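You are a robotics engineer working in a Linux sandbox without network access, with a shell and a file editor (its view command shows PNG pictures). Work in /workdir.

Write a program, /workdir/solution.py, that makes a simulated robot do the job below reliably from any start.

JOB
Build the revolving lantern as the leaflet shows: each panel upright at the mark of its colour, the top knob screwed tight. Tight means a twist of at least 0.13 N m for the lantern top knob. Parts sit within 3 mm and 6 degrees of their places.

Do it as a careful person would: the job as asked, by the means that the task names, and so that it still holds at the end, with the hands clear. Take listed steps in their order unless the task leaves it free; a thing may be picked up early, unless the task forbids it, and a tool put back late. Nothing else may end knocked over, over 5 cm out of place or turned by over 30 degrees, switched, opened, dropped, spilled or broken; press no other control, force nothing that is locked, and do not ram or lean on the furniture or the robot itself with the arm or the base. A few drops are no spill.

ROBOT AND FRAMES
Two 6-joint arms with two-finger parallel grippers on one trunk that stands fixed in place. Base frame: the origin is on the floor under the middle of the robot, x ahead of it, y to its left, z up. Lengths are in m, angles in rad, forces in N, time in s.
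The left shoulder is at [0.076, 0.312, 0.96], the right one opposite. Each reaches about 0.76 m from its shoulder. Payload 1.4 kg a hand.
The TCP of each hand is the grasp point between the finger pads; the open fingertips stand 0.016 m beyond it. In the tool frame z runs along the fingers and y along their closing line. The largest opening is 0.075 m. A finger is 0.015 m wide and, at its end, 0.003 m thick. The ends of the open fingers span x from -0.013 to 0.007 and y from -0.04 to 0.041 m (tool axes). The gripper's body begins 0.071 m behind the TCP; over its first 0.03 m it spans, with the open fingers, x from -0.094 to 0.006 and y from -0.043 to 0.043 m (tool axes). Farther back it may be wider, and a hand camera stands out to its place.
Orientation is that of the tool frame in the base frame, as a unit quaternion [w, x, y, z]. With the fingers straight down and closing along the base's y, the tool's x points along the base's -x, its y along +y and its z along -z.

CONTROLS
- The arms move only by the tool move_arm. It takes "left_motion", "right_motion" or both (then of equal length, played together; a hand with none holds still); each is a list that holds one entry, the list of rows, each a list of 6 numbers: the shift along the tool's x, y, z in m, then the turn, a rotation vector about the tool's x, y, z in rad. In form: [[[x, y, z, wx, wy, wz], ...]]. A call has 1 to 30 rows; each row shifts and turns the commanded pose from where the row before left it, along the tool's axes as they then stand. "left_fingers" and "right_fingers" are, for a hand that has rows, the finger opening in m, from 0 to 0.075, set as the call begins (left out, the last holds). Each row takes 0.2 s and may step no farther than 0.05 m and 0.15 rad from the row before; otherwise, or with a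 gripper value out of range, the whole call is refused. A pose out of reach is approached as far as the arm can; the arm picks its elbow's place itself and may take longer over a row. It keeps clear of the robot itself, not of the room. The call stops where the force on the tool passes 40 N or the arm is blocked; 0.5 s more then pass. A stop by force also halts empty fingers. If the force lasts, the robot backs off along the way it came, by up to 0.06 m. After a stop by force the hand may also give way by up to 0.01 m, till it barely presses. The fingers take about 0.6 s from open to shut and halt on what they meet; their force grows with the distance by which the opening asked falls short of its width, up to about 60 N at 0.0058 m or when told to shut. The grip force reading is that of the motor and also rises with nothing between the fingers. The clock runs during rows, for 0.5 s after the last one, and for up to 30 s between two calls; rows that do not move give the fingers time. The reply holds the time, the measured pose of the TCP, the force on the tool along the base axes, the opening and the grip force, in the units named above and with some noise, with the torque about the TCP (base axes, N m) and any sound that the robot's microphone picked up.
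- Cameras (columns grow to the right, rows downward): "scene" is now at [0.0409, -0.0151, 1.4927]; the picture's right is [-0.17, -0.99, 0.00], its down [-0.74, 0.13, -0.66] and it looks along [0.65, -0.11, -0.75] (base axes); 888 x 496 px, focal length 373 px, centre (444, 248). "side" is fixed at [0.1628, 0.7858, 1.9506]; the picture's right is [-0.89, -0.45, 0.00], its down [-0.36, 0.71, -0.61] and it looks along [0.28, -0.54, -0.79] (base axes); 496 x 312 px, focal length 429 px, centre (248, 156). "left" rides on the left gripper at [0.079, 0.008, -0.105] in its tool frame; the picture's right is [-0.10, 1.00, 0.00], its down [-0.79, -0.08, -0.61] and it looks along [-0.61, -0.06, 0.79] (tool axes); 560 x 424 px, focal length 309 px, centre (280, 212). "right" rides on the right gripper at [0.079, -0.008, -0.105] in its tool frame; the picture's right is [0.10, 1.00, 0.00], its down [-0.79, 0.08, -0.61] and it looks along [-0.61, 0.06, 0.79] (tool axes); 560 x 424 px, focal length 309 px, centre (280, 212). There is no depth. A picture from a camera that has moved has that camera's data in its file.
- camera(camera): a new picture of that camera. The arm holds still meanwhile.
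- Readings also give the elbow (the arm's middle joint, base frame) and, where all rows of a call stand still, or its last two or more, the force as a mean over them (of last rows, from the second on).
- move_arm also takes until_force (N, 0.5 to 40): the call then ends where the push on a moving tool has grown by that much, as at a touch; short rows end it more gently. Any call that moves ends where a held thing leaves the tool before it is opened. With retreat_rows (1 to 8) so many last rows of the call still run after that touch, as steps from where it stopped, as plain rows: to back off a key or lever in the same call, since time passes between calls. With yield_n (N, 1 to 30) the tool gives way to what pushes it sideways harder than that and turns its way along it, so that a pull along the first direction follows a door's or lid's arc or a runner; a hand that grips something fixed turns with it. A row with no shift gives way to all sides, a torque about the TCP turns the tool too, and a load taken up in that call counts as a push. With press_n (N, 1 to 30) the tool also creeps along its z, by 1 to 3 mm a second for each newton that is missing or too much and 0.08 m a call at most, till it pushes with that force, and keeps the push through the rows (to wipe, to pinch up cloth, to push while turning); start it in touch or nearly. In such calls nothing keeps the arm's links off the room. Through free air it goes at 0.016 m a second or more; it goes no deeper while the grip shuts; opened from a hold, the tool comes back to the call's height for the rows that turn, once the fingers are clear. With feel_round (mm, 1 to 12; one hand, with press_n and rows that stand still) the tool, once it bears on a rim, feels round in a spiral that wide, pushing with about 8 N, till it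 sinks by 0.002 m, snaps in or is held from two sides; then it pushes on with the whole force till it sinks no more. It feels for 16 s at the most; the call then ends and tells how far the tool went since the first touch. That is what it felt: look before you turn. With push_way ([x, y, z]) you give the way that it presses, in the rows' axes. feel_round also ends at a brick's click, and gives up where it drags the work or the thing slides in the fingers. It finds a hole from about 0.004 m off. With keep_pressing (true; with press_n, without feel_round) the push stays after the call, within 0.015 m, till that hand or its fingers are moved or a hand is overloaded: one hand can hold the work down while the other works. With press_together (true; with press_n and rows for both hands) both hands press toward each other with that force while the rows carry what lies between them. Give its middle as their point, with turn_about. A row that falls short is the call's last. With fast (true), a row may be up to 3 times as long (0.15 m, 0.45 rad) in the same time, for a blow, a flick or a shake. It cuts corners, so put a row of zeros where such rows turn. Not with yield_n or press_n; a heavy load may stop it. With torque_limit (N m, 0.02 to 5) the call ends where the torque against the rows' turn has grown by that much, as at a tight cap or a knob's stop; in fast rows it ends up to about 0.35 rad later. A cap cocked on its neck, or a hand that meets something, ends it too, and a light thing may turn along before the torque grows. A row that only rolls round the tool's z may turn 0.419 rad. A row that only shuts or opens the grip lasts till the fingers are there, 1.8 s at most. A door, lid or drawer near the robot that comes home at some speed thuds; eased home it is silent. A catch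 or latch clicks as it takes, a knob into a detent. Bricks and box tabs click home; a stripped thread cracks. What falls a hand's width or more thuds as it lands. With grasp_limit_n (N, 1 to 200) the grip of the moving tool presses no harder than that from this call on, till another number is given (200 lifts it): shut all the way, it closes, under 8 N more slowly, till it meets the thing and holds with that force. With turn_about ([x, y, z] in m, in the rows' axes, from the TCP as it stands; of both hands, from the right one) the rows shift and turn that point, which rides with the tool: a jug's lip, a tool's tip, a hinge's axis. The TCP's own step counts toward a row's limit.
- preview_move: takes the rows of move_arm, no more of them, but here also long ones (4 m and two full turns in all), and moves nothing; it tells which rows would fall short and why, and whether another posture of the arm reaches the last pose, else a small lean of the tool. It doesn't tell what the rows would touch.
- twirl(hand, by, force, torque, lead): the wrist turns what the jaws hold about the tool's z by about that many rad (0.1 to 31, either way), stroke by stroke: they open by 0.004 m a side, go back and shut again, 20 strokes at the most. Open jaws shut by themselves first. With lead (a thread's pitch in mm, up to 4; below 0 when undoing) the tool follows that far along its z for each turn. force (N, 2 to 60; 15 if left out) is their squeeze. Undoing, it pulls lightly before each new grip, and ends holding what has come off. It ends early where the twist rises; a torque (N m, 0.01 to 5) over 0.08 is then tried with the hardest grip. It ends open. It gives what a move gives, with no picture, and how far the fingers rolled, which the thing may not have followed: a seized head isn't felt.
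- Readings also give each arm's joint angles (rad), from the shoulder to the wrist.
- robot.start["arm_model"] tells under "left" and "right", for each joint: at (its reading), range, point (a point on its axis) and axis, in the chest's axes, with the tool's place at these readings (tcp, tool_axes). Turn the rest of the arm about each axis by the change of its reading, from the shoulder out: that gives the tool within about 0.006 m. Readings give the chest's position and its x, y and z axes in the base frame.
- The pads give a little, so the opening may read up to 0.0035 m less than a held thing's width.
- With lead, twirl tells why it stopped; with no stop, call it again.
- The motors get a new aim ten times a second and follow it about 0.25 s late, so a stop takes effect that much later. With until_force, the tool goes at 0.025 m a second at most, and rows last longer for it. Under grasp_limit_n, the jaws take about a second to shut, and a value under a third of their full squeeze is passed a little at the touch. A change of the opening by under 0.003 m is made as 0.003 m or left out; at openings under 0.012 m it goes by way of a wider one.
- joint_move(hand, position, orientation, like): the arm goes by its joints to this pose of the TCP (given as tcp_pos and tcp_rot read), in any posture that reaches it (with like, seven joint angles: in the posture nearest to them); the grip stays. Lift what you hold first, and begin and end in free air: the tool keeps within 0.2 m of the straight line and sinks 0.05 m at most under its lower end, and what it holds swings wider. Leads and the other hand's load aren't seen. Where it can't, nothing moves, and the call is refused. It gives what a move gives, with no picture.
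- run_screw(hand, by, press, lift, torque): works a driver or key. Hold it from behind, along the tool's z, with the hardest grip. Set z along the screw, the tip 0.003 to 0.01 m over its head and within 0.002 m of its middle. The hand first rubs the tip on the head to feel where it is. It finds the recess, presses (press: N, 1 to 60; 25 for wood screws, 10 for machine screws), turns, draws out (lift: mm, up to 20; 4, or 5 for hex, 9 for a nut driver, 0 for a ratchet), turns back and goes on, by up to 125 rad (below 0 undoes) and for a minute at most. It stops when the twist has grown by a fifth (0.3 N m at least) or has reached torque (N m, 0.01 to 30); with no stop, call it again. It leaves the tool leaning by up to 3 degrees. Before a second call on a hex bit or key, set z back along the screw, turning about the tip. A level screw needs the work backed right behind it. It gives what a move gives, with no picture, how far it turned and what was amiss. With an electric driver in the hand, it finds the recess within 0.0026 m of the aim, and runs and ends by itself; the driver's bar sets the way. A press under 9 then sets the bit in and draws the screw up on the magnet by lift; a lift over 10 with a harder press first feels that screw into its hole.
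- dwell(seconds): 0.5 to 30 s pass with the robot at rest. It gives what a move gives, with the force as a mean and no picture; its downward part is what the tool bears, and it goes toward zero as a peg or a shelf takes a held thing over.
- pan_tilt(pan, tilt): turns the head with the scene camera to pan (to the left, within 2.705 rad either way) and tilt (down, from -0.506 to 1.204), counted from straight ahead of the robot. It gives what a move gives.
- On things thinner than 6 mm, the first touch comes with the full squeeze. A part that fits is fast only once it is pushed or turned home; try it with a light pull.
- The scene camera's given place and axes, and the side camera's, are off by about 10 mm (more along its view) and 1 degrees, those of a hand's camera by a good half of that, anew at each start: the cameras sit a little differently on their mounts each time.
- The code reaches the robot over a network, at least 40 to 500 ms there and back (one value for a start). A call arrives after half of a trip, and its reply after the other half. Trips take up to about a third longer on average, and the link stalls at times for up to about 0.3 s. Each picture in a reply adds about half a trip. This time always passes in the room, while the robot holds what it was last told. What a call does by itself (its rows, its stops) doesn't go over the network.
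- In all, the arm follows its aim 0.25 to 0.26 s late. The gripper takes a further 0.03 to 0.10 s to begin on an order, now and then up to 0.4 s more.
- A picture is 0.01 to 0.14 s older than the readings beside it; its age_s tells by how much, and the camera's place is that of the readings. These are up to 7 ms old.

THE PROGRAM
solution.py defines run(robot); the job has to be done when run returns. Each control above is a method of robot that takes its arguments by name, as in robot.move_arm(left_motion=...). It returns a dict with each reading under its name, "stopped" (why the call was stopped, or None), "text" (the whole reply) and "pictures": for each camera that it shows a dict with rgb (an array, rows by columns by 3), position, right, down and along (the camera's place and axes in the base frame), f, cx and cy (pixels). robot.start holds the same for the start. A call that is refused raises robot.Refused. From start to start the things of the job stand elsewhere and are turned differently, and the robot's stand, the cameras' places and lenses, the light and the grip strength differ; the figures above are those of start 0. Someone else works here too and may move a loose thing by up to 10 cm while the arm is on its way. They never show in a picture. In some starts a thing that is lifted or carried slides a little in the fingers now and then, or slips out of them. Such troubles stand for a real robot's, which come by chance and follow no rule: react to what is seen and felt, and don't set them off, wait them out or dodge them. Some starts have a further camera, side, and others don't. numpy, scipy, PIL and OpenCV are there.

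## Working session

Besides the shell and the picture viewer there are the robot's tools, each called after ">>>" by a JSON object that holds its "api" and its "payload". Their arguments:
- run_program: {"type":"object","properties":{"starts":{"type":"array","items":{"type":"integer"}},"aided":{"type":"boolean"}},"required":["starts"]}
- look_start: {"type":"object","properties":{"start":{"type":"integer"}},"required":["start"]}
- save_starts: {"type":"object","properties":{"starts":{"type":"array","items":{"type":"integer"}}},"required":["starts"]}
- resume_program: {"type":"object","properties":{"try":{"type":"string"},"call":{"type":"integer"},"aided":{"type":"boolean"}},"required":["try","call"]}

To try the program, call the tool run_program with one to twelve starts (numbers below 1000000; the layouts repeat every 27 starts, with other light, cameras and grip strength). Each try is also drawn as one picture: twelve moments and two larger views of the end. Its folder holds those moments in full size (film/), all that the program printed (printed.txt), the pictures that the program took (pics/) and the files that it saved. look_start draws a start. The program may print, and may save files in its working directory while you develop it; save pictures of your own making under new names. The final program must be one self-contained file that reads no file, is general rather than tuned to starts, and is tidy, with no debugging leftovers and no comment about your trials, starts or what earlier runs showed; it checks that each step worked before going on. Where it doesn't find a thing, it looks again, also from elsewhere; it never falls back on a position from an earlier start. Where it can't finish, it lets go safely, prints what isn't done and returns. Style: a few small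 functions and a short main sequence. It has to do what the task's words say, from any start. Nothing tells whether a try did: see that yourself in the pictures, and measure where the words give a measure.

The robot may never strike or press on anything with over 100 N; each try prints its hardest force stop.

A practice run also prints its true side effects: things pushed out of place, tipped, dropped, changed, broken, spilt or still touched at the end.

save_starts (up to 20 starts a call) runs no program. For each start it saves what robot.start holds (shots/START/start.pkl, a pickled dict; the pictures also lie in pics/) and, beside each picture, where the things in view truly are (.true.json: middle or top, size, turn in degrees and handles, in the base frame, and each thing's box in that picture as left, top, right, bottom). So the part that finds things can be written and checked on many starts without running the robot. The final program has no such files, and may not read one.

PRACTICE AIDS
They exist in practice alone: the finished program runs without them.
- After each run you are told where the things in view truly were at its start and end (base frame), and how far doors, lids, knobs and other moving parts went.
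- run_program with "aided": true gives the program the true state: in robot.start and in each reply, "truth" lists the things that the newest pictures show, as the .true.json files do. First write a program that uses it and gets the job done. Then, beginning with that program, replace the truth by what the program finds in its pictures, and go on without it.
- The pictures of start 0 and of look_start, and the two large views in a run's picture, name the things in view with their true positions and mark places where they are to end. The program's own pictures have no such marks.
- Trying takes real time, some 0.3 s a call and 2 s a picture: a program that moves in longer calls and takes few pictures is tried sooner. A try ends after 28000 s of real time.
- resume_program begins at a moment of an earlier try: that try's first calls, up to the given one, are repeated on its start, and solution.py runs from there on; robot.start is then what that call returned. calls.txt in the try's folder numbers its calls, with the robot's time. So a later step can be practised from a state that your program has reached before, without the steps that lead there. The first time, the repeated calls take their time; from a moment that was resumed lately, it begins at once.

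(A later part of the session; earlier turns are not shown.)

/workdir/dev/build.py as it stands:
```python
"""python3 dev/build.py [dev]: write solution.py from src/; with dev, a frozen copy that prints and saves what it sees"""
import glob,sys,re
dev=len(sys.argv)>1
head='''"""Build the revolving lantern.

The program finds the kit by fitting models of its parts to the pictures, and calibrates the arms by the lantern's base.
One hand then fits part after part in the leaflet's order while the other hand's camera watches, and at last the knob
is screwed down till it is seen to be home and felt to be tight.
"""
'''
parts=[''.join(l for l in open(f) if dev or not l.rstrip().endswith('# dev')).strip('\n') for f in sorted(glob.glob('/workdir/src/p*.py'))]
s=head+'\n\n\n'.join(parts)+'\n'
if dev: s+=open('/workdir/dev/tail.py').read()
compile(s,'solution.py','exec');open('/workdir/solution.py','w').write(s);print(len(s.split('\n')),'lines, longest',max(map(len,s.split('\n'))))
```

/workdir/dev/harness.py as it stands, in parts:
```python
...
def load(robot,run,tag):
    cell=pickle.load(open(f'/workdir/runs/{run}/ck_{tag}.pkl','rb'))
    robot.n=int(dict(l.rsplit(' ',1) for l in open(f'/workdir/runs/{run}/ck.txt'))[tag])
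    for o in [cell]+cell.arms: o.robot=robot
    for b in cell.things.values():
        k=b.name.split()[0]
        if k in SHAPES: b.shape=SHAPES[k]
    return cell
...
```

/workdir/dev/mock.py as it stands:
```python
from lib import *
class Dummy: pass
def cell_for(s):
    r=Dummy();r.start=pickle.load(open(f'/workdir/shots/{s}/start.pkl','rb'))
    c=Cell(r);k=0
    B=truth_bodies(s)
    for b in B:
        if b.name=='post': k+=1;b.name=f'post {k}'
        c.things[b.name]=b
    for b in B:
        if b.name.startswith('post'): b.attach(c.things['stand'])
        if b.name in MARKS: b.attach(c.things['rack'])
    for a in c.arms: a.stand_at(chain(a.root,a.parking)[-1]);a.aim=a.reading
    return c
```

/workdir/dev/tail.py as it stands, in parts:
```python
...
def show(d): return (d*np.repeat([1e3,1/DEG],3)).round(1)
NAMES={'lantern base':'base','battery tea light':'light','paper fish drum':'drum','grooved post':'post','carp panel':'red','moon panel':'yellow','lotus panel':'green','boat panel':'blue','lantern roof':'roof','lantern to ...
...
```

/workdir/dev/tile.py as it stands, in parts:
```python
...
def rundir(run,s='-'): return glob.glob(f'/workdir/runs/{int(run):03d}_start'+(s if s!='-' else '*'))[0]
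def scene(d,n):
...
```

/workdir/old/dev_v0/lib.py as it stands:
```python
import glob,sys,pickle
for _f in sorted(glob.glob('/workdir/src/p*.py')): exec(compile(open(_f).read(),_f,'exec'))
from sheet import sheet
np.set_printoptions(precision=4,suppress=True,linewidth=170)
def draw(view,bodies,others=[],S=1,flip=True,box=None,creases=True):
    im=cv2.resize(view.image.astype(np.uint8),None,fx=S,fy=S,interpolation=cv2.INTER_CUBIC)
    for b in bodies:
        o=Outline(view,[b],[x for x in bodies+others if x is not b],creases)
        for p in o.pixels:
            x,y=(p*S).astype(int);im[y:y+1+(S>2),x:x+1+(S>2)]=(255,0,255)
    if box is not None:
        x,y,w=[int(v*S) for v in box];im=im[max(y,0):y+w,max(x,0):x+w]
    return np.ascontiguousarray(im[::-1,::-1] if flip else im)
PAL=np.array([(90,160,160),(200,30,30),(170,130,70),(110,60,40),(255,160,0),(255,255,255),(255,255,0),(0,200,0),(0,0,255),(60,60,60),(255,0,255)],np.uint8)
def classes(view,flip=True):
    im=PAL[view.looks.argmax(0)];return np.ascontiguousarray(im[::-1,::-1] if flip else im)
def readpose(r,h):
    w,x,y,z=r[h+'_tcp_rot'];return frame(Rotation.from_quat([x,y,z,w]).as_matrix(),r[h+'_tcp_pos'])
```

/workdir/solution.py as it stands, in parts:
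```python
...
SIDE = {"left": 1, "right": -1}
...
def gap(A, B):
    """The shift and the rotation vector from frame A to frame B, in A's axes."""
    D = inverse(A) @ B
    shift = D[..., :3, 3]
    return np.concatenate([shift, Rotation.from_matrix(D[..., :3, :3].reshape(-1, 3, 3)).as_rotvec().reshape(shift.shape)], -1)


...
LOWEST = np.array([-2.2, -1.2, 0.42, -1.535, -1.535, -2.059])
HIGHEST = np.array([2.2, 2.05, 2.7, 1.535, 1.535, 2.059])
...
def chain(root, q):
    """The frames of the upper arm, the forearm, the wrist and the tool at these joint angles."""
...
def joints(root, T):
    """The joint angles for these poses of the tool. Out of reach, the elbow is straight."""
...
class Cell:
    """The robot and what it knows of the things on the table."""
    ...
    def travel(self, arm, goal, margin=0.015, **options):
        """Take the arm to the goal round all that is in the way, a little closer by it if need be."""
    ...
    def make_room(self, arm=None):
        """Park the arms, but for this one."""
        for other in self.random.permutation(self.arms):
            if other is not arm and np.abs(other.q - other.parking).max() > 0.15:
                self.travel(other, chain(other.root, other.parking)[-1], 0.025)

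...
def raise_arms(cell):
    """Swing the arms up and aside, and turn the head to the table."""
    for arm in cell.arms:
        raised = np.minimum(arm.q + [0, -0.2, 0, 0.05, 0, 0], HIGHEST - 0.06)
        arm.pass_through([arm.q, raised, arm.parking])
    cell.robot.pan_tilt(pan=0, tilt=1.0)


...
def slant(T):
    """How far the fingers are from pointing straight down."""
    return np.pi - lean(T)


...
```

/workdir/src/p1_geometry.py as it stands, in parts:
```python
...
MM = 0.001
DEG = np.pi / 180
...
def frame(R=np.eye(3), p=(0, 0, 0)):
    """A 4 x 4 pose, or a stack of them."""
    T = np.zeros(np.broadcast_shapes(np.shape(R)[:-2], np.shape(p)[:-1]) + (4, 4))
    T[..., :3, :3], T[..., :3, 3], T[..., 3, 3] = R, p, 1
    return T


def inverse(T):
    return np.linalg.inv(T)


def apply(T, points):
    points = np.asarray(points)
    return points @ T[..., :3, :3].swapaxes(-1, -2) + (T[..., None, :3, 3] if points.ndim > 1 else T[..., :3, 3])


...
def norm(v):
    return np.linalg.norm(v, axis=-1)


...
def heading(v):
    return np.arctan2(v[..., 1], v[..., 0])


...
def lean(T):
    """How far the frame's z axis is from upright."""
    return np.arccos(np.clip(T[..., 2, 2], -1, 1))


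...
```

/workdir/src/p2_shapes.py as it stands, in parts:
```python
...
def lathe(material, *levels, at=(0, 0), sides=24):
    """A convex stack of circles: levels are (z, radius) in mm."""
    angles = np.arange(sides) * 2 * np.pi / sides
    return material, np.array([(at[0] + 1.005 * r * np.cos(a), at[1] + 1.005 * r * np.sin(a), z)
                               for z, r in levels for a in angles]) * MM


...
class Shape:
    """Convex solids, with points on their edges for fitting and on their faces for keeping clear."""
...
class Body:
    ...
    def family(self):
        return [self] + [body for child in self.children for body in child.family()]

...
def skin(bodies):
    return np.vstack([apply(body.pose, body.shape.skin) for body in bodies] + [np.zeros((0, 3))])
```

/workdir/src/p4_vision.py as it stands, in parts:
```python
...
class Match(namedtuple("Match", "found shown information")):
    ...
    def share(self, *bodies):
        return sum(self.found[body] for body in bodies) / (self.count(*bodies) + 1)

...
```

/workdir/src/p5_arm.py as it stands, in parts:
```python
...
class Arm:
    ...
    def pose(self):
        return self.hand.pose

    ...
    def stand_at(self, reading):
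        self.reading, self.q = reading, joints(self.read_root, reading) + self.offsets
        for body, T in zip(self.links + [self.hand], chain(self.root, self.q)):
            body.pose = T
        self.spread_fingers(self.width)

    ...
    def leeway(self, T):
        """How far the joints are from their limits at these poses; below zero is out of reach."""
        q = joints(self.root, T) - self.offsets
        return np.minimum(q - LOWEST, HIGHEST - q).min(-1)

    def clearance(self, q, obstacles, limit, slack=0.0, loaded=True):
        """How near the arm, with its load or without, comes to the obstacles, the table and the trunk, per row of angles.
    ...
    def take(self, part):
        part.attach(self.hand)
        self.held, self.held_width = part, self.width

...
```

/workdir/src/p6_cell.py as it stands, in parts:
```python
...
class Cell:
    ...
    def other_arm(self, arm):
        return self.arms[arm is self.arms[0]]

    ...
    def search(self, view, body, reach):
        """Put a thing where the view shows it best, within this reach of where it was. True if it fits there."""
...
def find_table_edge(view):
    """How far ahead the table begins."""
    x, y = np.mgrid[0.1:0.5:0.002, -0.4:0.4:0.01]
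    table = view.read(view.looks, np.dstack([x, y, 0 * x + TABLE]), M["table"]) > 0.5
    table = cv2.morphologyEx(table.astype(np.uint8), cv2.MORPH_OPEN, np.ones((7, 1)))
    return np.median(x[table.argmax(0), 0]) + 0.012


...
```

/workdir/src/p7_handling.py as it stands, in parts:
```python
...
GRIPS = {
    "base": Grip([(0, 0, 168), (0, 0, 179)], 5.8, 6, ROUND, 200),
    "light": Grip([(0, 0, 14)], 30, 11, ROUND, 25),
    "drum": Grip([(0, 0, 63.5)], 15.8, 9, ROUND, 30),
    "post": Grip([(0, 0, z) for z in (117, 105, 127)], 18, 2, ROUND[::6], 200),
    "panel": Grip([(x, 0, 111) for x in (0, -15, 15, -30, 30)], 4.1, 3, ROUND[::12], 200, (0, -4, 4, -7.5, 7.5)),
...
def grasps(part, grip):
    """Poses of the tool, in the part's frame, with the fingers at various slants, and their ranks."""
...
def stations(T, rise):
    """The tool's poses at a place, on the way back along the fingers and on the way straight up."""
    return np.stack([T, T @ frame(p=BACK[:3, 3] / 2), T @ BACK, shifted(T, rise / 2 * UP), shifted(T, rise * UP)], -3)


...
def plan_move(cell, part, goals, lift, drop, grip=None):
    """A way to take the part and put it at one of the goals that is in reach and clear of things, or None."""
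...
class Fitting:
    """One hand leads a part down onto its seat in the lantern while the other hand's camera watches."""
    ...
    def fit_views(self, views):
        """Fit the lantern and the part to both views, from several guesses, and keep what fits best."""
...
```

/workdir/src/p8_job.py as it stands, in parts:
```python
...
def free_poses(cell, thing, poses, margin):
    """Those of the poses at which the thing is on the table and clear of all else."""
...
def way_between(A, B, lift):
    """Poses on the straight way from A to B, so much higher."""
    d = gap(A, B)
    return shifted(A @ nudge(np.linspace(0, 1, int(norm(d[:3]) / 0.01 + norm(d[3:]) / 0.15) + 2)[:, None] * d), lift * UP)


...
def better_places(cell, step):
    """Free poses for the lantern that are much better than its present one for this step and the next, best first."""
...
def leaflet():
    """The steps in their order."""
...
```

View /tmp/a.jpg

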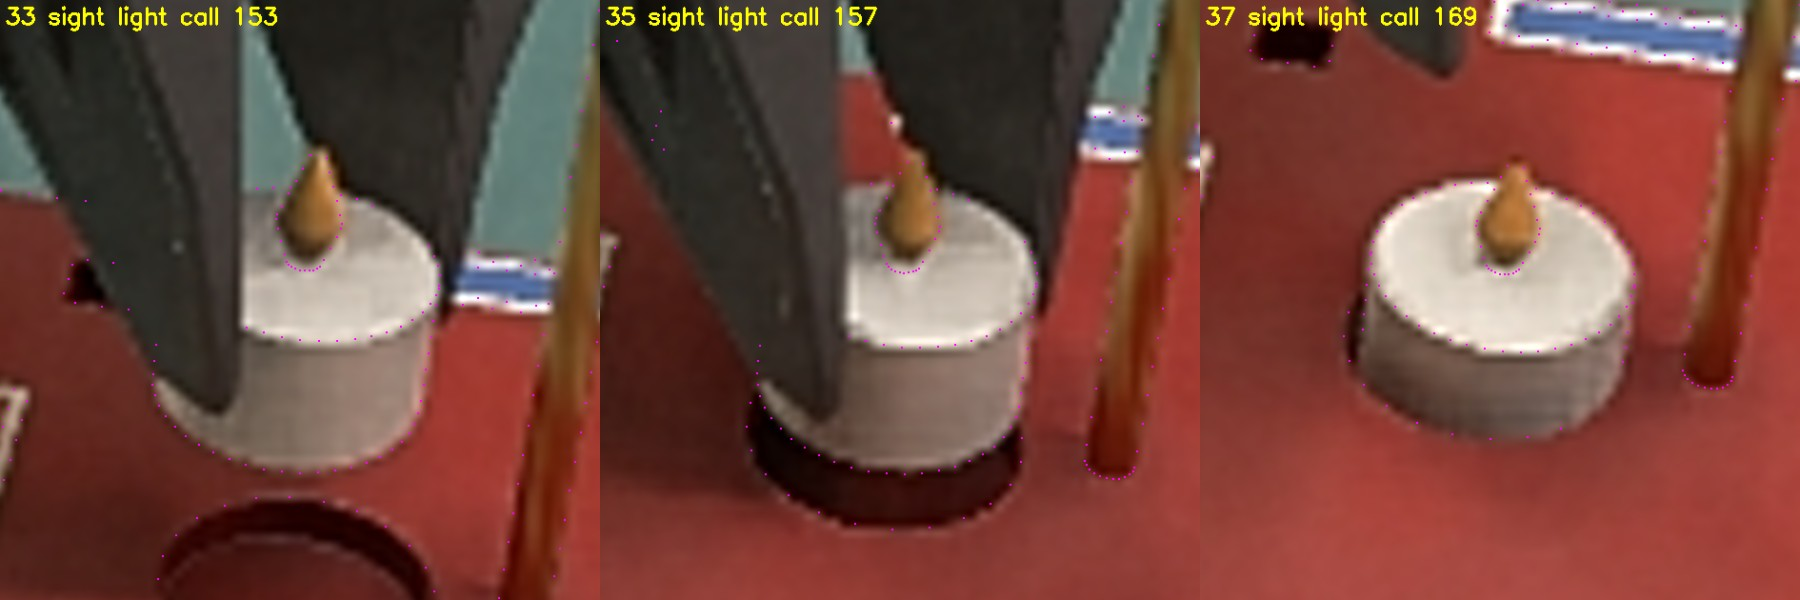

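```bash
cd /workdir/dev; cat > _a.py <<'E'
from tile import *
fl=lathe("brass",(16,2),(21,3.6),(30.5,0.6))
V={'white':[lathe("white",(0,15),(15.8,15)),fl],'other':[lathe("white",(15.6,15),(15.8,15)),lathe("other",(0,15),(15.6,15)),fl]}
for run,s in [(32,'45'),(32,'46'),(32,'48'),(32,'49'),(30,'32'),(30,'37'),(30,'43'),(29,'30'),(29,'33'),(29,'35'),(29,'44')]:
    d=rundir(run,s);ns=[int(l.split()[0]) for l in open(d+'/views.txt') if 'sight light' in l]
    if not ns: continue
    n=ns[0];out=[]
    for name,sol in V.items():
      for off in (0,-3,3):
        k,v,c=scene(d,n);k2,v2,_=scene(d,n+1);k0,_,c0=scene(d,n-1);L=c.things['light'];L.shape=Shape(sol,2*MM,4*MM)
        i=int(np.argmin([a.width for a in c.arms]));arm=c.arms[i];arm.take(L)
        L.local=inverse(c0.arms[i].pose)@c0.things['light'].pose@frame(p=(0,0,off*MM))
        f=Fitting.__new__(Fitting);f.cell,f.arm,f.part,f.base=c,arm,L,c.things['base']
        m=f.fit_views([v,v2]);t={NAMES.get(x['name']):x for x in k['truth'] or []}
        T=inverse(f.base.pose)@L.pose
        out.append(f"{name[0]} {T[2,3]*1e3-(t['light']['foot_top_z'][0]*1e3-740):5.1f} {m.share(L):.2f} {lean(T)/DEG:.0f}|")
    print(run,s,*out,'true tilt',t['light'].get('tilt'))
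E
python3 _a.py
```

```text
32 45 w  -0.3 0.94 0| w  -0.3 0.93 0| w  -0.2 0.94 0| o  -0.2 0.93 0| o  -0.3 0.93 0| o  -0.2 0.93 0| true tilt 0
32 46 w  -0.9 0.88 2| w  -1.0 0.88 2| w  -0.9 0.87 2| o  -0.7 0.87 2| o  -0.8 0.87 2| o  -0.7 0.87 2| true tilt 1
32 48 w   0.2 0.68 3| w   0.2 0.66 3| w   0.2 0.67 3| o  -0.3 0.47 2| o  -0.7 0.35 3| o   0.2 0.45 6| true tilt 1
32 49 w  -7.8 0.76 5| w  -8.7 0.71 5| w  -1.2 0.75 8| o   0.0 0.91 2| o  -0.0 0.90 2| o   0.0 0.91 2| true tilt 1
30 32 w  -0.9 0.86 1| w  -1.0 0.86 1| w  -0.9 0.86 1| o  -1.1 0.84 3| o  -0.0 0.84 3| o   0.0 0.86 3| true tilt 1
30 37 w  -0.8 0.86 2| w  -0.9 0.86 2| w  -0.8 0.85 2| o  -1.2 0.75 1| o  -1.6 0.75 1| o  -0.8 0.76 1| true tilt 0
30 43 w   1.0 0.84 1| w   0.9 0.88 1| w   1.0 0.87 1| o   0.9 0.94 1| o   0.9 0.94 1| o   1.0 0.94 1| true tilt 1
29 33 w  -0.5 0.79 2| w  -0.5 0.80 2| w  -0.5 0.79 2| o  -0.7 0.57 0| o  -0.5 0.57 2| o  -0.7 0.57 0| true tilt 1
29 44 w  -0.3 0.80 3| w  -0.3 0.79 3| w  -0.3 0.81 3| o  -1.0 0.62 2| o  -1.0 0.60 2| o  -0.8 0.64 1| true tilt 1
```

```bash
cd /workdir; grep -l "meet the other arm" runs/*/log.txt runs/*/printed.txt runs/*/calls.txt 2>/dev/null; ls runs/032_start46; head -c 1500 runs/032_start46/calls.txt; cat dev/spy.py
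```

```text
runs/030_start37/log.txt
runs/032_start45/log.txt
runs/032_start46/log.txt
calls.txt
film
film.png
log.txt
pics
printed.txt
solution.py
v
views.txt
1 3.7 s move_arm
2 6.8 s move_arm
3 8.2 s pan_tilt
4 8.4 s camera
5 21.9 s move_arm
6 22.1 s camera
7 25.9 s move_arm
8 26.1 s camera
9 32.7 s move_arm
10 32.9 s camera
11 40.2 s move_arm
12 43.2 s move_arm
13 43.5 s camera
14 47.5 s move_arm
15 47.7 s camera
16 52.0 s move_arm
17 58.7 s move_arm
18 58.9 s camera
19 62.8 s move_arm
20 63.0 s camera
21 70.3 s move_arm
22 71.2 s move_arm
23 71.4 s camera
24 77.7 s move_arm
25 77.9 s camera
26 85.1 s move_arm
27 86.0 s move_arm
28 86.2 s camera
29 93.4 s move_arm
30 95.3 s move_arm
31 95.4 s camera
32 96.1 s camera
33 103.6 s move_arm
34 103.8 s camera
35 107.6 s move_arm
36 111.8 s move_arm
37 112.1 s camera
38 117.3 s move_arm
39 121.2 s move_arm
40 121.3 s camera
41 125.8 s move_arm
42 126.0 s camera
43 130.4 s move_arm
44 130.7 s camera
45 136.5 s move_arm
46 141.4 s move_arm
47 141.6 s camera
48 146.6 s move_arm
49 146.7 s camera
50 148.4 s camera
51 156.8 s move_arm
52 157.0 s camera
53 158.3 s move_arm
54 160.6 s move_arm
55 162.2 s move_arm
56 163.5 s move_arm
57 164.4 s move_arm
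58 172.7 s move_arm
59 174.2 s move_arm
60 176.1 s move_arm
61 178.0 s move_arm
62 179.1 s move_arm
63 180.2 s move_arm
64 181.7 s move_arm
65 184.8 s move_arm
66 184.9 s camera
67 195.0 s move_arm
68 200.7 s move_arm
69 200.9 s camera
70 202.3 s move_arm
71 204.6 s move_arm
72 206.2 s move_arm
73 208.1 s move_arm
74 209.2 s move_arm
75 211.1 s move_arm
76 212.2 s move_arm
77 213.1 s move_arm
78 219.6 s move_arm
79 221.5 s move_arm
80 222.6 s mo"""records pictures, model state and calls of a run for later study"""
import pickle,time,numpy as np
class Spy:
    def __init__(s,robot): s.r=robot;s.start=robot.start;s.Refused=robot.Refused;s.n=0;s.truth=None;s.t=0
    def __getattr__(s,name):
        f=getattr(s.r,name)
        def g(**k):
            r=f(**k);s.n+=1;s.last=r
            if name=='move_arm': s.move=r
            if r.get('truth'): s.truth=r['truth']
            s.t=r.get('time_s',s.t)
            return r
        return g
```

```bash
cd /workdir; cp -r src old/src_g; python3 dev/build.py; cat >> solution.py <<'E'


def run(robot):
    import pickle
    cell = Cell(robot); raise_arms(cell); out = []; rnd = np.random.default_rng(1)
    L, R = cell.arms
    def poses(arm, n, lo, hi):
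        q = rnd.uniform(LOWEST + 0.1, HIGHEST - 0.1, (40000, 6)); T = chain(arm.root, q)[-1]
        ok = ((T[:, :3, 3] > lo) & (T[:, :3, 3] < hi)).all(1) & (slant(T) < 75 * DEG)
        return T[ok][:n]
    for k in range(8):
        still, mover = (R, L) if k % 2 == 0 else (L, R)
        s = SIDE[still.name]
        lo, hi = np.array([0.25, -0.08, 1.03]), np.array([0.48, 0.08, 1.12])
        cell.make_room()
        for T in poses(still, 20, lo, hi):
            try:
                cell.travel(still, T, 0.02, fingers=0.075, rest=1); break
            except Trouble as e:
                print(e)
        c = still.pose[:3, 3]
        for T in poses(mover, 45, c - [0.12, 0.15, 0.2], c + [0.12, 0.15, 0.1]):
            q = np.linspace(mover.q, joints(mover.root, T), 31)[1:]
            P = chain(mover.root, q)[-1]
            rows, a = [], mover.aim
            for p in P:
                rows.append([float(x) for x in gap(a, p)]); a = p
            try:
                r = robot.preview_move(**{f"{mover.name}_motion": [rows]})
                out.append((mover.name, still.q, q, r["text"], still.aim))
            except robot.Refused as e:
                print("refused", e)
        pickle.dump(out, open("probe.pkl", "wb"))
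    print(out[0][3]); print(out[1][3]); print(len(out))
    cell.make_room()
E
```

```text
1933 lines, longest 129
```

>>> {"api": "run_program", "payload": {"starts": [0], "aided": true}}

```text
start 0: the program ran to its end; ended at 163 s after 379 calls; force stops 0; side effects: none; picture: runs/033_start0/film.png
truly, at the start (base frame, m): lantern base middle [0.485, 0.062, 0.83], turned -62.0 degrees; battery tea light middle [0.353, -0.097, 0.755], turned 109.0 degrees; paper fish drum middle [0.589, -0.144, 0.774], turned -162.0 degrees; grooved post middle [0.438, 0.391, 0.824], turned -72.0 degrees; grooved post middle [0.453, 0.345, 0.824], turned -72.0 degrees; grooved post middle [0.468, 0.3, 0.824], turned -72.0 degrees; grooved post middle [0.482, 0.254, 0.824], turned -72.0 degrees; carp panel middle [0.553, -0.344, 0.805], turned -97.0 degrees; moon panel middle [0.404, -0.325, 0.805], turned -97.0 degrees; lotus panel middle [0.5, -0.337, 0.805], turned -97.0 degrees; boat panel middle [0.454, -0.331, 0.805], turned -97.0 degrees; lantern roof middle [0.71, 0.321, 0.752], turned -47.0 degrees; lantern top knob middle [0.448, -0.138, 0.753], turned -6.0 degrees; slotted block middle [0.477, -0.334, 0.753], turned -97.0 degrees; post block middle [0.46, 0.323, 0.752], turned -72.0 degrees
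truly, at the end (base frame, m): lantern base middle [0.485, 0.062, 0.83], turned -62.0 degrees; battery tea light middle [0.353, -0.097, 0.755], turned 109.0 degrees; paper fish drum middle [0.589, -0.144, 0.774], turned -162.0 degrees; grooved post middle [0.438, 0.391, 0.824], turned -72.0 degrees; grooved post middle [0.453, 0.345, 0.824], turned -72.0 degrees; grooved post middle [0.468, 0.3, 0.824], turned -72.0 degrees; grooved post middle [0.482, 0.254, 0.824], turned -72.0 degrees; carp panel middle [0.553, -0.344, 0.805], turned -97.0 degrees; moon panel middle [0.404, -0.325, 0.805], turned -97.0 degrees; lotus panel middle [0.5, -0.337, 0.805], turned -97.0 degrees; boat panel middle [0.454, -0.331, 0.805], turned -97.0 degrees; lantern roof middle [0.71, 0.321, 0.752], turned -47.0 degrees; lantern top knob middle [0.448, -0.138, 0.753], turned -6.0 degrees; post block middle [0.46, 0.323, 0.752], turned -72.0 degrees; slotted block middle [0.477, -0.334, 0.753], turned -97.0 degrees
left hand would fall short: row 26, 27, 28, 29, 30 (row 26: the arm would meet the other arm; short by 0.024 m and 0.035 rad; no clear posture reaches the last pose from here; it does with the tool turned by [0.262, -0.436, 0.122] rad about the base axes)
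every row is in reach
360
```

```bash
cd /workdir/dev; cat > _a.py <<'E'
from tile import *
import re
from mock import cell_for
D=pickle.load(open('/workdir/runs/033_start0/probe.pkl','rb'))
c=cell_for(0);A={a.name:a for a in c.arms}
print(len(D),sum('other arm' in d[3] for d in D));print(set(re.sub(r'[\d.\-]+','',d[3].split('(')[1].split(';')[0]) for d in D if '(' in d[3]))
S=[]
for name,qs,q,text,aim in D:
    m=re.search(r'\(row (\d+): the arm would meet the other arm; short by ([\d.]+) m',text)
    mover=A[name];still=c.other_arm(mover);qs=joints(still.root,aim)
    if m:
        i=int(m.group(1))-1;P=chain(mover.root,q[i-1:i+1])[-1];f=np.clip(1-float(m.group(2))/norm(P[1,:3,3]-P[0,:3,3]),0,1)
        S.append((name,qs,q[i],1,q[i-1],f))
    elif 'every row' in text: S+= [(name,qs,q[j],0,None,0) for j in (-1,)]
pickle.dump(S,open('/tmp/S.pkl','wb'))
def pts(arm,q):
    arm.width=0.075;arm.stand_at(chain(arm.root,q)[-1]);return {n:skin(b) for n,b in dict(fing=arm.fingers,knu=arm.knuckles,hand=[arm.hand],wrist=arm.links[2:],fore=arm.links[1:2]).items()}
rows=[]
for name,qs,q,lab,qp,f in S:
    if not lab: continue
    mover=A[name];still=c.other_arm(mover);a,b=pts(mover,q),pts(still,qs)
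    d={(i,j):cKDTree(b[j]).query(a[i])[0].min() for i in a for j in b};k=min(d,key=d.get);rows.append((round(d[k]*1e3),k,round(f,1)))
print(sorted(rows,reverse=True)[:40]);print(np.percentile([r[0] for r in rows],[0,10,50,90,100]))
E
python3 _a.py
```

```text
360 174
{"row : the arm would meet the robot's body", 'row : the arm would meet the other arm'}
[(36, ('wrist', 'fing'), np.float64(0.1)), (33, ('wrist', 'wrist'), np.float64(0.0)), (30, ('wrist', 'wrist'), np.float64(0.7)), (30, ('wrist', 'fing'), np.float64(0.5)), (29, ('wrist', 'knu'), np.float64(0.7)), (27, ('wrist', 'knu'), np.float64(0.2)), (26, ('wrist', 'knu'), np.float64(0.6)), (21, ('hand', 'fing'), np.float64(0.2)), (17, ('wrist', 'fing'), np.float64(0.3)), (16, ('wrist', 'knu'), np.float64(0.8)), (15, ('wrist', 'knu'), np.float64(0.6)), (14, ('wrist', 'fing'), np.float64(0.8)), (14, ('hand', 'fing'), np.float64(0.7)), (13, ('wrist', 'fing'), np.float64(0.3)), (11, ('wrist', 'fing'), np.float64(0.4)), (11, ('wrist', 'fing'), np.float64(0.3)), (10, ('wrist', 'fing'), np.float64(0.4)), (8, ('wrist', 'fing'), np.float64(0.0)), (7, ('wrist', 'fing'), np.float64(0.7)), (6, ('wrist', 'knu'), np.float64(0.9)), (6, ('wrist', 'knu'), np.float64(0.8)), (6, ('wrist', 'fing'), np.float64(0.1)), (5, ('wrist', 'wrist'), np.float64(0.5)), (5, ('wrist', 'knu'), np.float64(0.7)), (5, ('wrist', 'fing'), np.float64(0.6)), (5, ('knu', 'fing'), np.float64(0.7)), (4, ('wrist', 'knu'), np.float64(0.5)), (4, ('wrist', 'hand'), np.float64(0.1)), (4, ('wrist', 'fing'), np.float64(0.8)), (4, ('wrist', 'fing'), np.float64(0.6)), (3, ('wrist', 'knu'), np.float64(0.9)), (3, ('wrist', 'knu'), np.float64(0.5)), (3, ('wrist', 'knu'), np.float64(0.0)), (3, ('wrist', 'fing'), np.float64(0.6)), (3, ('wrist', 'fing'), np.float64(0.4)), (3,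 ('wrist', 'fing'), np.float64(0.2)), (3, ('wrist', 'fing'), np.float64(0.0)), (3, ('fore', 'hand'), np.float64(0.2)), (3, ('fore', 'fing'), np.float64(0.5)), (2, ('wrist', 'knu'), np.float64(0.8))]
[ 0.   1.   1.   7.7 36. ]
```

```bash
cd /workdir/dev; cat > _a.py <<'E'
from tile import *
from mock import cell_for
S=pickle.load(open('/tmp/S.pkl','rb'));c=cell_for(0);A={a.name:a for a in c.arms}
def key(root,q):
    u,f,w,t=chain(root,q)
    return np.array([u[:3,3],f[:3,3],w[:3,3],apply(w,np.array([0,0,0.074])),apply(t,np.array([-0.044,0,-0.07])),t[:3,3]])
def segs(P): return {n:np.linspace(P[i],P[j],12) for n,(i,j) in dict(up=(0,1),fore=(1,2),w=(2,3),h=(3,4),f=(4,5),wt=(2,5),w2t=(3,5)).items()}
def dist(a,b): return {(i,j):norm(a[i][:,None]-b[j]).min() for i in a for j in b}
R=[]
for name,qs,q,lab,qp,f in S:
    m=A[name];s=c.other_arm(m)
    if lab: q=qp+f*(q-qp)
    R.append((lab,dist(segs(key(m.root,q)),segs(key(s.root,qs)))))
for k in R[0][1]:
    b=np.array([r[1][k] for r in R if r[0]])*1e3;fr=np.array([r[1][k] for r in R if not r[0]])*1e3
    print(k,np.percentile(b,[0,3,10,25,50,75,100]).round(),'free min',fr.min().round())
E
python3 _a.py; grep -n "" ../runs/032_start45/views.txt | tail -5; grep -n "" ../runs/032_start46/views.txt | sed -n '24,29p;68,76p'
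```

```text
('up', 'up') [460. 469. 475. 493. 517. 550. 572.] free min 392.0
('up', 'fore') [290. 306. 311. 340. 380. 425. 505.] free min 266.0
('up', 'w') [232. 262. 275. 304. 355. 411. 505.] free min 214.0
('up', 'h') [185. 245. 267. 290. 335. 371. 475.] free min 174.0
('up', 'f') [183. 245. 278. 298. 322. 364. 449.] free min 170.0
('up', 'wt') [190. 250. 281. 300. 322. 359. 435.] free min 177.0
('up', 'w2t') [190. 243. 267. 285. 315. 350. 420.] free min 177.0
('fore', 'up') [335. 383. 423. 441. 457. 468. 503.] free min 270.0
('fore', 'fore') [184. 195. 209. 226. 246. 262. 342.] free min 204.0
('fore', 'w') [141. 151. 162. 173. 191. 219. 291.] free min 157.0
('fore', 'h') [105. 115. 123. 131. 155. 177. 259.] free min 113.0
('fore', 'f') [ 68.  94. 105. 122. 135. 167. 262.] free min 85.0
('fore', 'wt') [ 68.  93. 107. 128. 148. 177. 238.] free min 85.0
('fore', 'w2t') [ 68.  93. 106. 126. 144. 162. 238.] free min 85.0
('w', 'up') [314. 379. 418. 434. 454. 467. 501.] free min 270.0
('w', 'fore') [145. 179. 200. 222. 245. 261. 339.] free min 168.0
('w', 'w') [114. 140. 155. 167. 186. 208. 278.] free min 140.0
('w', 'h') [ 81. 102. 110. 120. 129. 147. 190.] free min 100.0
('w', 'f') [ 60.  68.  75.  89. 107. 125. 193.] free min 64.0
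('w', 'wt') [ 60.  69.  75.  89. 112. 134. 195.] free min 64.0
('w', 'w2t') [ 60.  69.  75.  89. 113. 129. 181.] free min 64.0
('h', 'up') [302. 361. 389. 422. 451. 467. 515.] free min 272.0
('h', 'fore') [123. 167. 196. 235. 266. 290. 373.] free min 143.0
('h', 'w') [ 93. 119. 141. 173. 204. 224. 301.] free min 95.0
('h', 'h') [ 37.  69.  95. 112. 132. 146. 211.] free min 65.0
('h', 'f') [ 13.  42.  59.  75.  95. 114. 166.] free min 32.0
('h', 'wt') [  7.  43.  61.  75.  94. 119. 177.] free min 30.0
('h', 'w2t') [ 18.  43.  61.  76.  94. 118. 167.] free min 32.0
('f', 'up') [301. 329. 386. 442. 487. 520. 607.] free min 237.0
('f', 'fore') [122. 185. 231. 281. 324. 362. 467.] free min 106.0
('f', 'w') [ 83. 120. 171. 212. 258. 294. 396.] free min 95.0
('f', 'h') [ 22.  53.  99. 137. 180. 210. 301.] free min 20.0
('f', 'f') [ 10.  37.  55.  91. 125. 156. 230.] free min 9.0
('f', 'wt') [  4.  36.  54.  93. 126. 156. 230.] free min 22.0
('f', 'w2t') [  7.  36.  54.  91. 126. 156. 230.] free min 18.0
('wt', 'up') [301. 329. 381. 424. 450. 468. 508.] free min 237.0
('wt', 'fore') [138. 183. 198. 220. 247. 260. 342.] free min 106.0
('wt', 'w') [ 85. 124. 150. 167. 186. 211. 291.] free min 94.0
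('wt', 'h') [ 29.  69.  98. 118. 131. 154. 213.] free min 21.0
('wt', 'f') [ 16.  32.  54.  86. 109. 123. 196.] free min 6.0
('wt', 'wt') [ 15.  35.  54.  86. 109. 124. 200.] free min 20.0
('wt', 'w2t') [ 15.  37.  54.  86. 108. 123. 190.] free min 15.0
('w2t', 'up') [301. 326. 378. 422. 452. 468. 515.] free min 237.0
('w2t', 'fore') [136. 176. 205. 235. 266. 290. 373.] free min 106.0
('w2t', 'w') [ 85. 126. 145. 173. 204. 223. 301.] free min 97.0
('w2t', 'h') [ 27.  69.  94. 113. 132. 147. 211.] free min 23.0
('w2t', 'f') [ 23.  36.  60.  75.  94. 111. 166.] free min 8.0
('w2t', 'wt') [ 19.  35.  60.  76.  94. 117. 173.] free min 25.0
('w2t', 'w2t') [ 17.  36.  60.  76.  94. 116. 167.] free min 17.0
115:114 sight yellow call 448
116:115 sight yellow call 451
117:116 sight yellow call 451
118:117 sight yellow call 462
119:118 sight yellow call 462
24:23 reach light call 90
25:24 watch call 98
26:25 look over call 104
27:26 watch call 106
28:27 sight light call 110
29:28 sight light call 110
68:67 sight light call 337
69:68 sight light call 337
70:69 sight light call 355
71:70 sight light call 355
72:71 look over call 379
73:72 watch call 382
74:73 inspect light call 396
```

```bash
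cd /workdir/dev; cat > _a.py <<'E'
from tile import *
from mock import cell_for
S=pickle.load(open('/tmp/S.pkl','rb'));c=cell_for(0);A={a.name:a for a in c.arms}
def pts(arm,q=None):
    if q is not None: arm.width=0.075;arm.stand_at(chain(arm.root,q)[-1])
    return {n:skin(b) for n,b in dict(fing=arm.fingers,knu=arm.knuckles,hand=[arm.hand],wrist=arm.links[2:],fore=arm.links[1:2]).items()}
def near(m,s,a,b,n=1):
    d={(i,j):cKDTree(b[j]).query(a[i]) for i in a for j in b}
    for k in sorted(d,key=lambda k:d[k][0].min())[:n]:
        i=d[k][0].argmin();p=b[k[1]][d[k][1][i]];pm=a[k[0]][i]
        print(m.name,k,round(d[k][0].min()*1e3),'other pt in mover wrist',(apply(inverse(m.links[2].pose),p)*1e3).round(),'tool',(apply(inverse(m.pose),p)*1e3).round(),'| mover pt in other wrist',(apply(inverse(s.links[2].pose),pm)*1e3).round(),'tool',(apply(inverse(s.pose),pm)*1e3).round())
for name,qs,q,lab,qp,f in S:
    if not lab: continue
    m=A[name];s=c.other_arm(m);a,b=pts(m,qp+f*(q-qp)),pts(s,qs)
    if cKDTree(np.vstack(list(b.values()))).query(np.vstack(list(a.values())))[0].min()>0.019: near(m,s,a,b)
for s_,n in (('45',118),('46',24),('46',25),('46',71),('46',72)):
    k,v,c=scene(rundir(32,s_),n);print(s_,n,[a.pose[:3,3].round(3) for a in c.arms],[a.q.round(2) for a in c.arms]);m,s=c.arms[::-1] if s_=='45' else c.arms;near(m,s,pts(m),pts(s),3)
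E
python3 _a.py
```

```text
left ('wrist', 'wrist') 32 other pt in mover wrist [-77. -61.   8.] tool [-117.  -58. -240.] | mover pt in other wrist [ 17.  74. 128.] tool [ -22.   90. -159.]
left ('wrist', 'knu') 28 other pt in mover wrist [-75. -42.  89.] tool [ -91.   73. -160.] | mover pt in other wrist [ 40.  14. 199.] tool [ 26.  76. -84.]
left ('wrist', 'knu') 38 other pt in mover wrist [-85. -37.  69.] tool [-108.  -61. -197.] | mover pt in other wrist [ 31.  25. 210.] tool [ 23.  94. -83.]
right ('hand', 'fing') 23 other pt in mover wrist [-60.  94. 117.] tool [-117.  -48.  -84.] | mover pt in other wrist [  27. -108.  252.] tool [-2. 29. 38.]
right ('wrist', 'fing') 39 other pt in mover wrist [-87.  30.  91.] tool [-137.    6. -159.] | mover pt in other wrist [ -22. -128.  258.] tool [ 16. -20.  50.]
left ('wrist', 'knu') 23 other pt in mover wrist [-69. -44.  80.] tool [ -65.  -78. -184.] | mover pt in other wrist [-53. 116. 171.] tool [-105.  -60.  -32.]
right ('wrist', 'knu') 31 other pt in mover wrist [-76.  59. 119.] tool [-149.   -2. -181.] | mover pt in other wrist [ -3. -72. 193.] tool [-27. -93. -64.]
right ('wrist', 'fing') 21 other pt in mover wrist [-62.  63. 118.] tool [-142.   -3. -161.] | mover pt in other wrist [ 22. -43. 237.] tool [ -7. -68. -15.]
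right ('wrist', 'fing') 31 other pt in mover wrist [-78.  28.  27.] tool [ -62.  -78. -218.] | mover pt in other wrist [ 54. -40. 270.] tool [ 25. -64.  18.]
45 118 [array([0.288, 0.241, 0.966]), array([0.331, 0.114, 0.968])] [array([ 0.22, -0.35,  2.31,  1.02, -0.94,  1.55]), array([ 1.18,  0.63,  1.12,  1.05, -0.72,  1.06])]
right ('wrist', 'hand') 46 other pt in mover wrist [-77.  56. 145.] tool [  -4.  111. -150.] | mover pt in other wrist [  54. -144.   64.] tool [-136.  -56.  -56.]
right ('wrist', 'knu') 47 other pt in mover wrist [-61.  61. 153.] tool [  11.  102. -147.] | mover pt in other wrist [  54. -144.   64.] tool [-136.  -56.  -56.]
right ('hand', 'knu') 62 other pt in mover wrist [-65.  40. 158.] tool [  -1.   99. -130.] | mover pt in other wrist [  36. -180.  131.] tool [-104.  -37.   12.]
46 24 [array([0.56 , 0.042, 0.793]), array([ 0.372, -0.226,  0.945])] [array([-0.68,  1.3 ,  0.64,  1.13,  0.43,  1.75]), array([ 0.08,  0.29,  1.63,  1.35,  0.52, -1.7 ])]
left ('wrist', 'knu') 84 other pt in mover wrist [ -49. -132.  -23.] tool [-113.   63. -310.] | mover pt in other wrist [-111.  166.  141.] tool [-140. -124.  -26.]
left ('fore', 'knu') 96 other pt in mover wrist [ -49. -132.  -23.] tool [-113.   63. -310.] | mover pt in other wrist [-118.  176.  138.] tool [-149. -132.  -23.]
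left ('wrist', 'hand') 101 other pt in mover wrist [ -46. -148.  -46.] tool [-119.   61. -338.] | mover pt in other wrist [-108.  167.  126.] tool [-148. -123.  -38.]
46 25 [array([0.18 , 0.478, 1.024]), array([ 0.173, -0.478,  1.029])] [array([ 1.  , -0.15,  1.78,  1.4 , -0.01,  0.  ]), array([-1.01, -0.14,  1.75,  1.42,  0.01, -0.01])]
left ('fore', 'fore') 449 other pt in mover wrist [ 674. -273.  -55.] tool [ 629. -276. -293.] | mover pt in other wrist [667. 282. -57.] tool [ 619.  292. -296.]
left ('hand', 'fore') 613 other pt in mover wrist [ 674. -273.  -55.] tool [ 629. -276. -293.] | mover pt in other wrist [777. 410.  45.] tool [ 727.  421. -193.]
left ('fore', 'hand') 613 other pt in mover wrist [ 784. -401.   43.] tool [ 738. -404. -195.] | mover pt in other wrist [667. 282. -57.] tool [ 619.  292. -296.]
46 71 [array([0.179, 0.477, 1.035]), array([ 0.173, -0.477,  1.028])] [array([ 1.  , -0.15,  1.74,  1.44, -0.01,  0.  ]), array([-1.  , -0.15,  1.75,  1.41,  0.  , -0.01])]
left ('fore', 'fore') 447 other pt in mover wrist [ 671. -272.  -50.] tool [ 626. -275. -288.] | mover pt in other wrist [665. 281. -56.] tool [ 619.  286. -296.]
left ('hand', 'fore') 609 other pt in mover wrist [ 671. -272.  -50.] tool [ 626. -275. -288.] | mover pt in other wrist [773. 410.  35.] tool [ 726.  415. -205.]
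left ('fore', 'hand') 611 other pt in mover wrist [ 781. -401.   48.] tool [ 735. -404. -189.] | mover pt in other wrist [665. 281. -56.] tool [ 619.  286. -296.]
46 72 [array([0.179, 0.477, 1.035]), array([ 0.347, -0.212,  0.915])] [array([ 1.  , -0.15,  1.74,  1.44, -0.01,  0.  ]), array([ 0.1 ,  0.07,  2.03,  1.01,  0.58, -1.76])]
left ('fore', 'fore') 482 other pt in mover wrist [ 671. -333.  -49.] tool [ 626. -336. -287.] | mover pt in other wrist [ 225.  518. -103.] tool [-607.  121.  -28.]
left ('fore', 'knu') 499 other pt in mover wrist [ 555. -428.  219.] tool [ 510. -429.  -18.] | mover pt in other wrist [217. 531. -32.] tool [-577.  118.   38.]
left ('fore', 'hand') 501 other pt in mover wrist [ 547. -444.  197.] tool [ 502. -445.  -40.] | mover pt in other wrist [217. 531. -32.] tool [-577.  118.   38.]
```

```bash
cd /workdir/dev; cat > _a.py <<'E'
from tile import *
for run,s in [(32,'48'),(32,'45'),(32,'49'),(30,'32'),(30,'37')]:
    d=rundir(run,s);print(run,s)
    for n in [int(l.split()[0]) for l in open(d+'/views.txt') if 'look over' in l][::2 if s!='48' else 1]:
        k=pickle.load(open(f'{d}/v/{n:03d}.pkl','rb'));r=np.array([0.06,0.3,0.96])
        print('  ',n,*[show(np.r_[(chain(r,q)[-1]-chain(r,np.array([sd,-0.15,1.75,1.42,0,0]))[-1])[:3,3],gap(chain(r,np.array([sd,-0.15,1.75,1.42,0,0]))[-1],chain(r,q)[-1])[3:]]) for (q,w,m),sd in zip(k['arms'],(1,-1))])
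k,v,c=scene(rundir(32,'48'),35);a=c.arms[1];print(a.q,a.leeway(a.pose),k['offsets'])
T=a.pose
print(a.clearance(a.q[None],cKDTree(skin(c.things['rack'].family())),0.05))
E
python3 _a.py
```

```text
32 48
   18 [ 1.2  1.2  1.6  0.1 -0.2 -0.3] [ 1.   1.1 -0.3  0.4 -0.4  0.3]
   45 [ 1.7 -1.6  0.2  0.1  0.3 -0.3] [ 3.5 -2.8 -5.3 -0.4  0.4 -0.2]
   59 [ 2.5 -3.3 -0.8  0.4  0.1  0. ] [ 8.9 -5.5 -5.2 -0.4 -0.  -0.4]
   71 [ 1.1  0.5 -1.6 -0.3  0.4  0.1] [12.3 -6.  -8.5 -0.3  0.5 -0.3]
   83 [-0.   2.2  0.8  0.2 -0.  -0.2] [ 13.3  -8.8 -11.   -0.1  -0.   -0.5]
   95 [ 0.4 -0.5  0.2 -0.2  0.1 -0.2] [ 14.5  -9.1 -16.1  -0.5   0.3  -0.5]
   109 [ 1.4 -0.8 -0.5  0.1  0.1  0.1] [ 17.6 -10.8 -17.2  -0.3   0.5  -0.8]
   125 [ 0.1 -1.8 -1.2  0.2  0.3 -0.5] [ 19.8 -13.8 -17.4  -0.3   0.3  -0.7]
32 45
   18 [ 0.5 -0.9 -1.8  0.   0.   0.6] [ 2.3 -1.5 -0.6 -0.2  0.1 -0.5]
   38 [ 4.1  0.4 -0.2  0.3 -0.2  0.4] [ 2.7 -2.4 -1.2 -0.3 -0.1 -0.1]
   62 [ 0.6  1.8 -2.6 -0.1  0.4 -0.2] [ 3.1 -1.5 -1.1 -0.4  0.3 -0.2]
   82 [ 0.7  0.4  0.9  0.2 -0.2 -0.3] [ 2.4 -0.6 -1.1 -0.1  0.2 -0.3]
   106 [-0.4 -3.6 -1.7  0.5 -0.2 -0.4] [ 2.  -0.7  0.2 -0.1  0.1 -0.5]
32 49
   18 [ 0.6  1.6 -0.1 -0.1  0.   0. ] [-0.3 -0.   0.1  0.1 -0.  -0.5]
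   50 [ 1.3 -0.9 -1.2 -0.   0.9 -0.6] [-1.3 -1.  -4.5  0.4  0.5  0.2]
   72 [ 3.2  1.9  1.8 -0.5  0.2 -0.3] [-0.5  2.4 -2.8 -0.3  0.4 -0.4]
   92 [ 1.5  2.7  1.5 -0.3  0.2 -0.1] [-1.1  1.4 -3.3 -0.1  0.1  0.1]
   94 [ 1.5  2.7  1.5 -0.3  0.2 -0.1] [-1.1  1.4 -3.3 -0.1  0.1  0.1]
   96 [ 1.5  2.7  1.5 -0.3  0.2 -0.1] [-1.1  1.4 -3.3 -0.1  0.1  0.1]
   98 [ 1.5  2.7  1.5 -0.3  0.2 -0.1] [-1.1  1.4 -3.3 -0.1  0.1  0.1]
30 32
   18 [ 1.9 -0.8 -0.7  0.4 -0.5 -0.3] [ 0.8 -1.9 -3.4 -0.1 -0.  -0.2]
   52 [ 0.1  0.  -3.4  0.2  0.2  0.2] [ 2.4 -0.3  2.   0.5 -0.3 -0. ]
   70 [ 1.3  3.  -0.5  0.1  0.1  0.4] [ 0.6 -0.3 -0.2  0.2 -0.3  0.1]
   90 [ 1.8  2.3 -0.6 -0.2  0.1 -0.3] [-0.1  0.2 -2.2  0.1  0.1 -0.5]
   116 [-1.3  2.4 -2.8 -0.2  0.2  0.1] [-2.3  0.5  0.5 -0.  -0.4 -0.6]
   144 [ 2.   2.8 -2.5  0.1  0.1 -0.2] [-5.4 -3.1  2.3  0.5 -0.3  0.1]
   152 [ 1.1  2.9 -1.8 -0.   0.1 -0.2] [-3.4 -1.2 -1.   0.   0.2 -0.1]
   172 [-0.   0.8 -2.2  0.1  0.7  0.2] [-2.5 -1.1  0.7  0.4 -0.4 -0.2]
30 37
   23 [ 0.1 -2.2 -4.1  0.1  0.7 -0.3] [ 1.9 -0.4 -0.1 -0.1 -0.3  0.4]
   35 [-0.3  0.3 -6.7  1.9  0.1 -0.1] [ 1.6 -0.5 -0.9  0.5 -0.3 -0.5]
   58 [-1.5 -0.9 -8.   1.5  0.4 -0.4] [ 2.4  0.4 -3.1 -0.3  0.1 -0.2]
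   83 [-2.3 -2.1 -6.7  1.9 -0.  -0. ] [ 1.4 -0.1 -3.7  0.6 -0.2 -0.2]
   105 [-3.4 -3.6 -8.6  1.9  0.5 -0.3] [ 2.2  0.6 -2.7 -0.  -0.1 -0.5]
   129 [-4.4 -2.6 -8.7  1.5  0.1 -0.7] [ 3.8  0.4 -2.5 -0.3  0.5 -0.9]
   147 [-4.5 -3.3 -9.5  1.8  0.6 -0.1] [ 3.7 -0.8 -1.3  0.5 -0.2  0.1]
   173 [ -7.7  -0.8 -10.    1.3   0.2  -0.8] [ 4.1  0.  -1.8 -0.2  0.  -0.7]
   186 [ 1.2  1.  -0.7 -0.  -0.2  0.1] [ 4.5 -1.1  0.5  0.2  0.  -0.6]
   193 [ 0.7 -0.5 -2.9  0.1  0.2 -0.1] [ 4.5 -1.1  0.5  0.2  0.  -0.6]
   199 [ 1.1 -0.5 -3.2  0.1  0.1 -0.4] [ 4.5 -1.1  0.5  0.2  0.  -0.6]
[ 0.1468  0.4242  2.3865 -0.2947  0.6055 -0.6788] 0.3135104587288149 [array([ 0.0096,  0.0112, -0.0137, -0.0581, -0.0227, -0.0738]), array([-0.0097,  0.0041, -0.0003,  0.0068, -0.0056, -0.0034])]
[0.0273]
```

```bash
cd /workdir/dev; cat > _a.py <<'E'
from tile import *
d=rundir(32,'49');k,v,c=scene(d,93);c.table_edge=find_table_edge(v);print('edge',c.table_edge,k['label'])
for b in c.things.values(): print(b.name,b.pose[:3,3].round(3),round(heading(b.pose[:3,0])/DEG),b.parent and b.parent.name)
base=c.things['base'];step=[s for s in leaflet() if s.name=='green'][0]
for a in c.arms:
    g,_=grasps(c.things['green'],GRIPS['panel']);print(a.name,'pick leeway',a.leeway(stations(c.things['green'].pose@g,0.026)).min(-1).max())
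t=time.time();P=list(better_places(c,step));print(len(P),time.time()-t)
for pose in P[:8]:
    print(pose[:2,3],round(heading(pose[:3,0])/DEG))
    for lift in (0.01,0.045):
        way=way_between(base.pose,pose,lift)[1:]
        print('   ',len(list(free_poses(c,base,way,0.006))),len(way),bool(plan_move(c,base,pose[None],lift,lift)))
E
python3 _a.py; python3 tile.py 32 49 93
```

```text
edge 0.362 93 look over call 333
base [0.427 0.13  0.739] -88 None
stand [0.488 0.334 0.735] 108 None
post 1 [0.485 0.075 0.749] -88 base
post 2 [0.482 0.187 0.749] -88 base
post 3 [0.37  0.184 0.749] -88 base
post 4 [0.373 0.072 0.749] 92 base
rack [ 0.509 -0.237  0.742] 97 None
red [ 0.584 -0.229  0.747] 99 rack
green [ 0.534 -0.235  0.748] 99 rack
blue [ 0.484 -0.242  0.748] 98 rack
yellow [ 0.434 -0.247  0.749] 98 rack
leaflet [0.842 0.023 0.743] 1 None
roof [0.685 0.354 0.74 ] 49 None
drum [0.427 0.13  0.801] 17 base
light [0.401 0.129 0.757] 32 base
knob [ 0.42  -0.464  0.74 ] -1 None
left pick leeway 0.7131913380220065
right pick leeway 0.3942359003556799
21 12.25811505317688
[0.438 0.06 ] -95
    1 8 True
    1 8 True
[ 0.438 -0.045] -95
    2 19 True
    2 19 True
[ 0.438 -0.075] 175
    3 32 True
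    3 32 True
[0.438 0.015] -95
    2 13 True
    2 13 True
[0.438 0.075] 85
    3 26 True
    3 26 True
[0.438 0.09 ] 85
    3 25 True
    3 25 True
[ 0.452 -0.06 ] -95
    12 20 True
    12 20 True
[ 0.438 -0.03 ] -95
    2 17 True
    2 17 True
```

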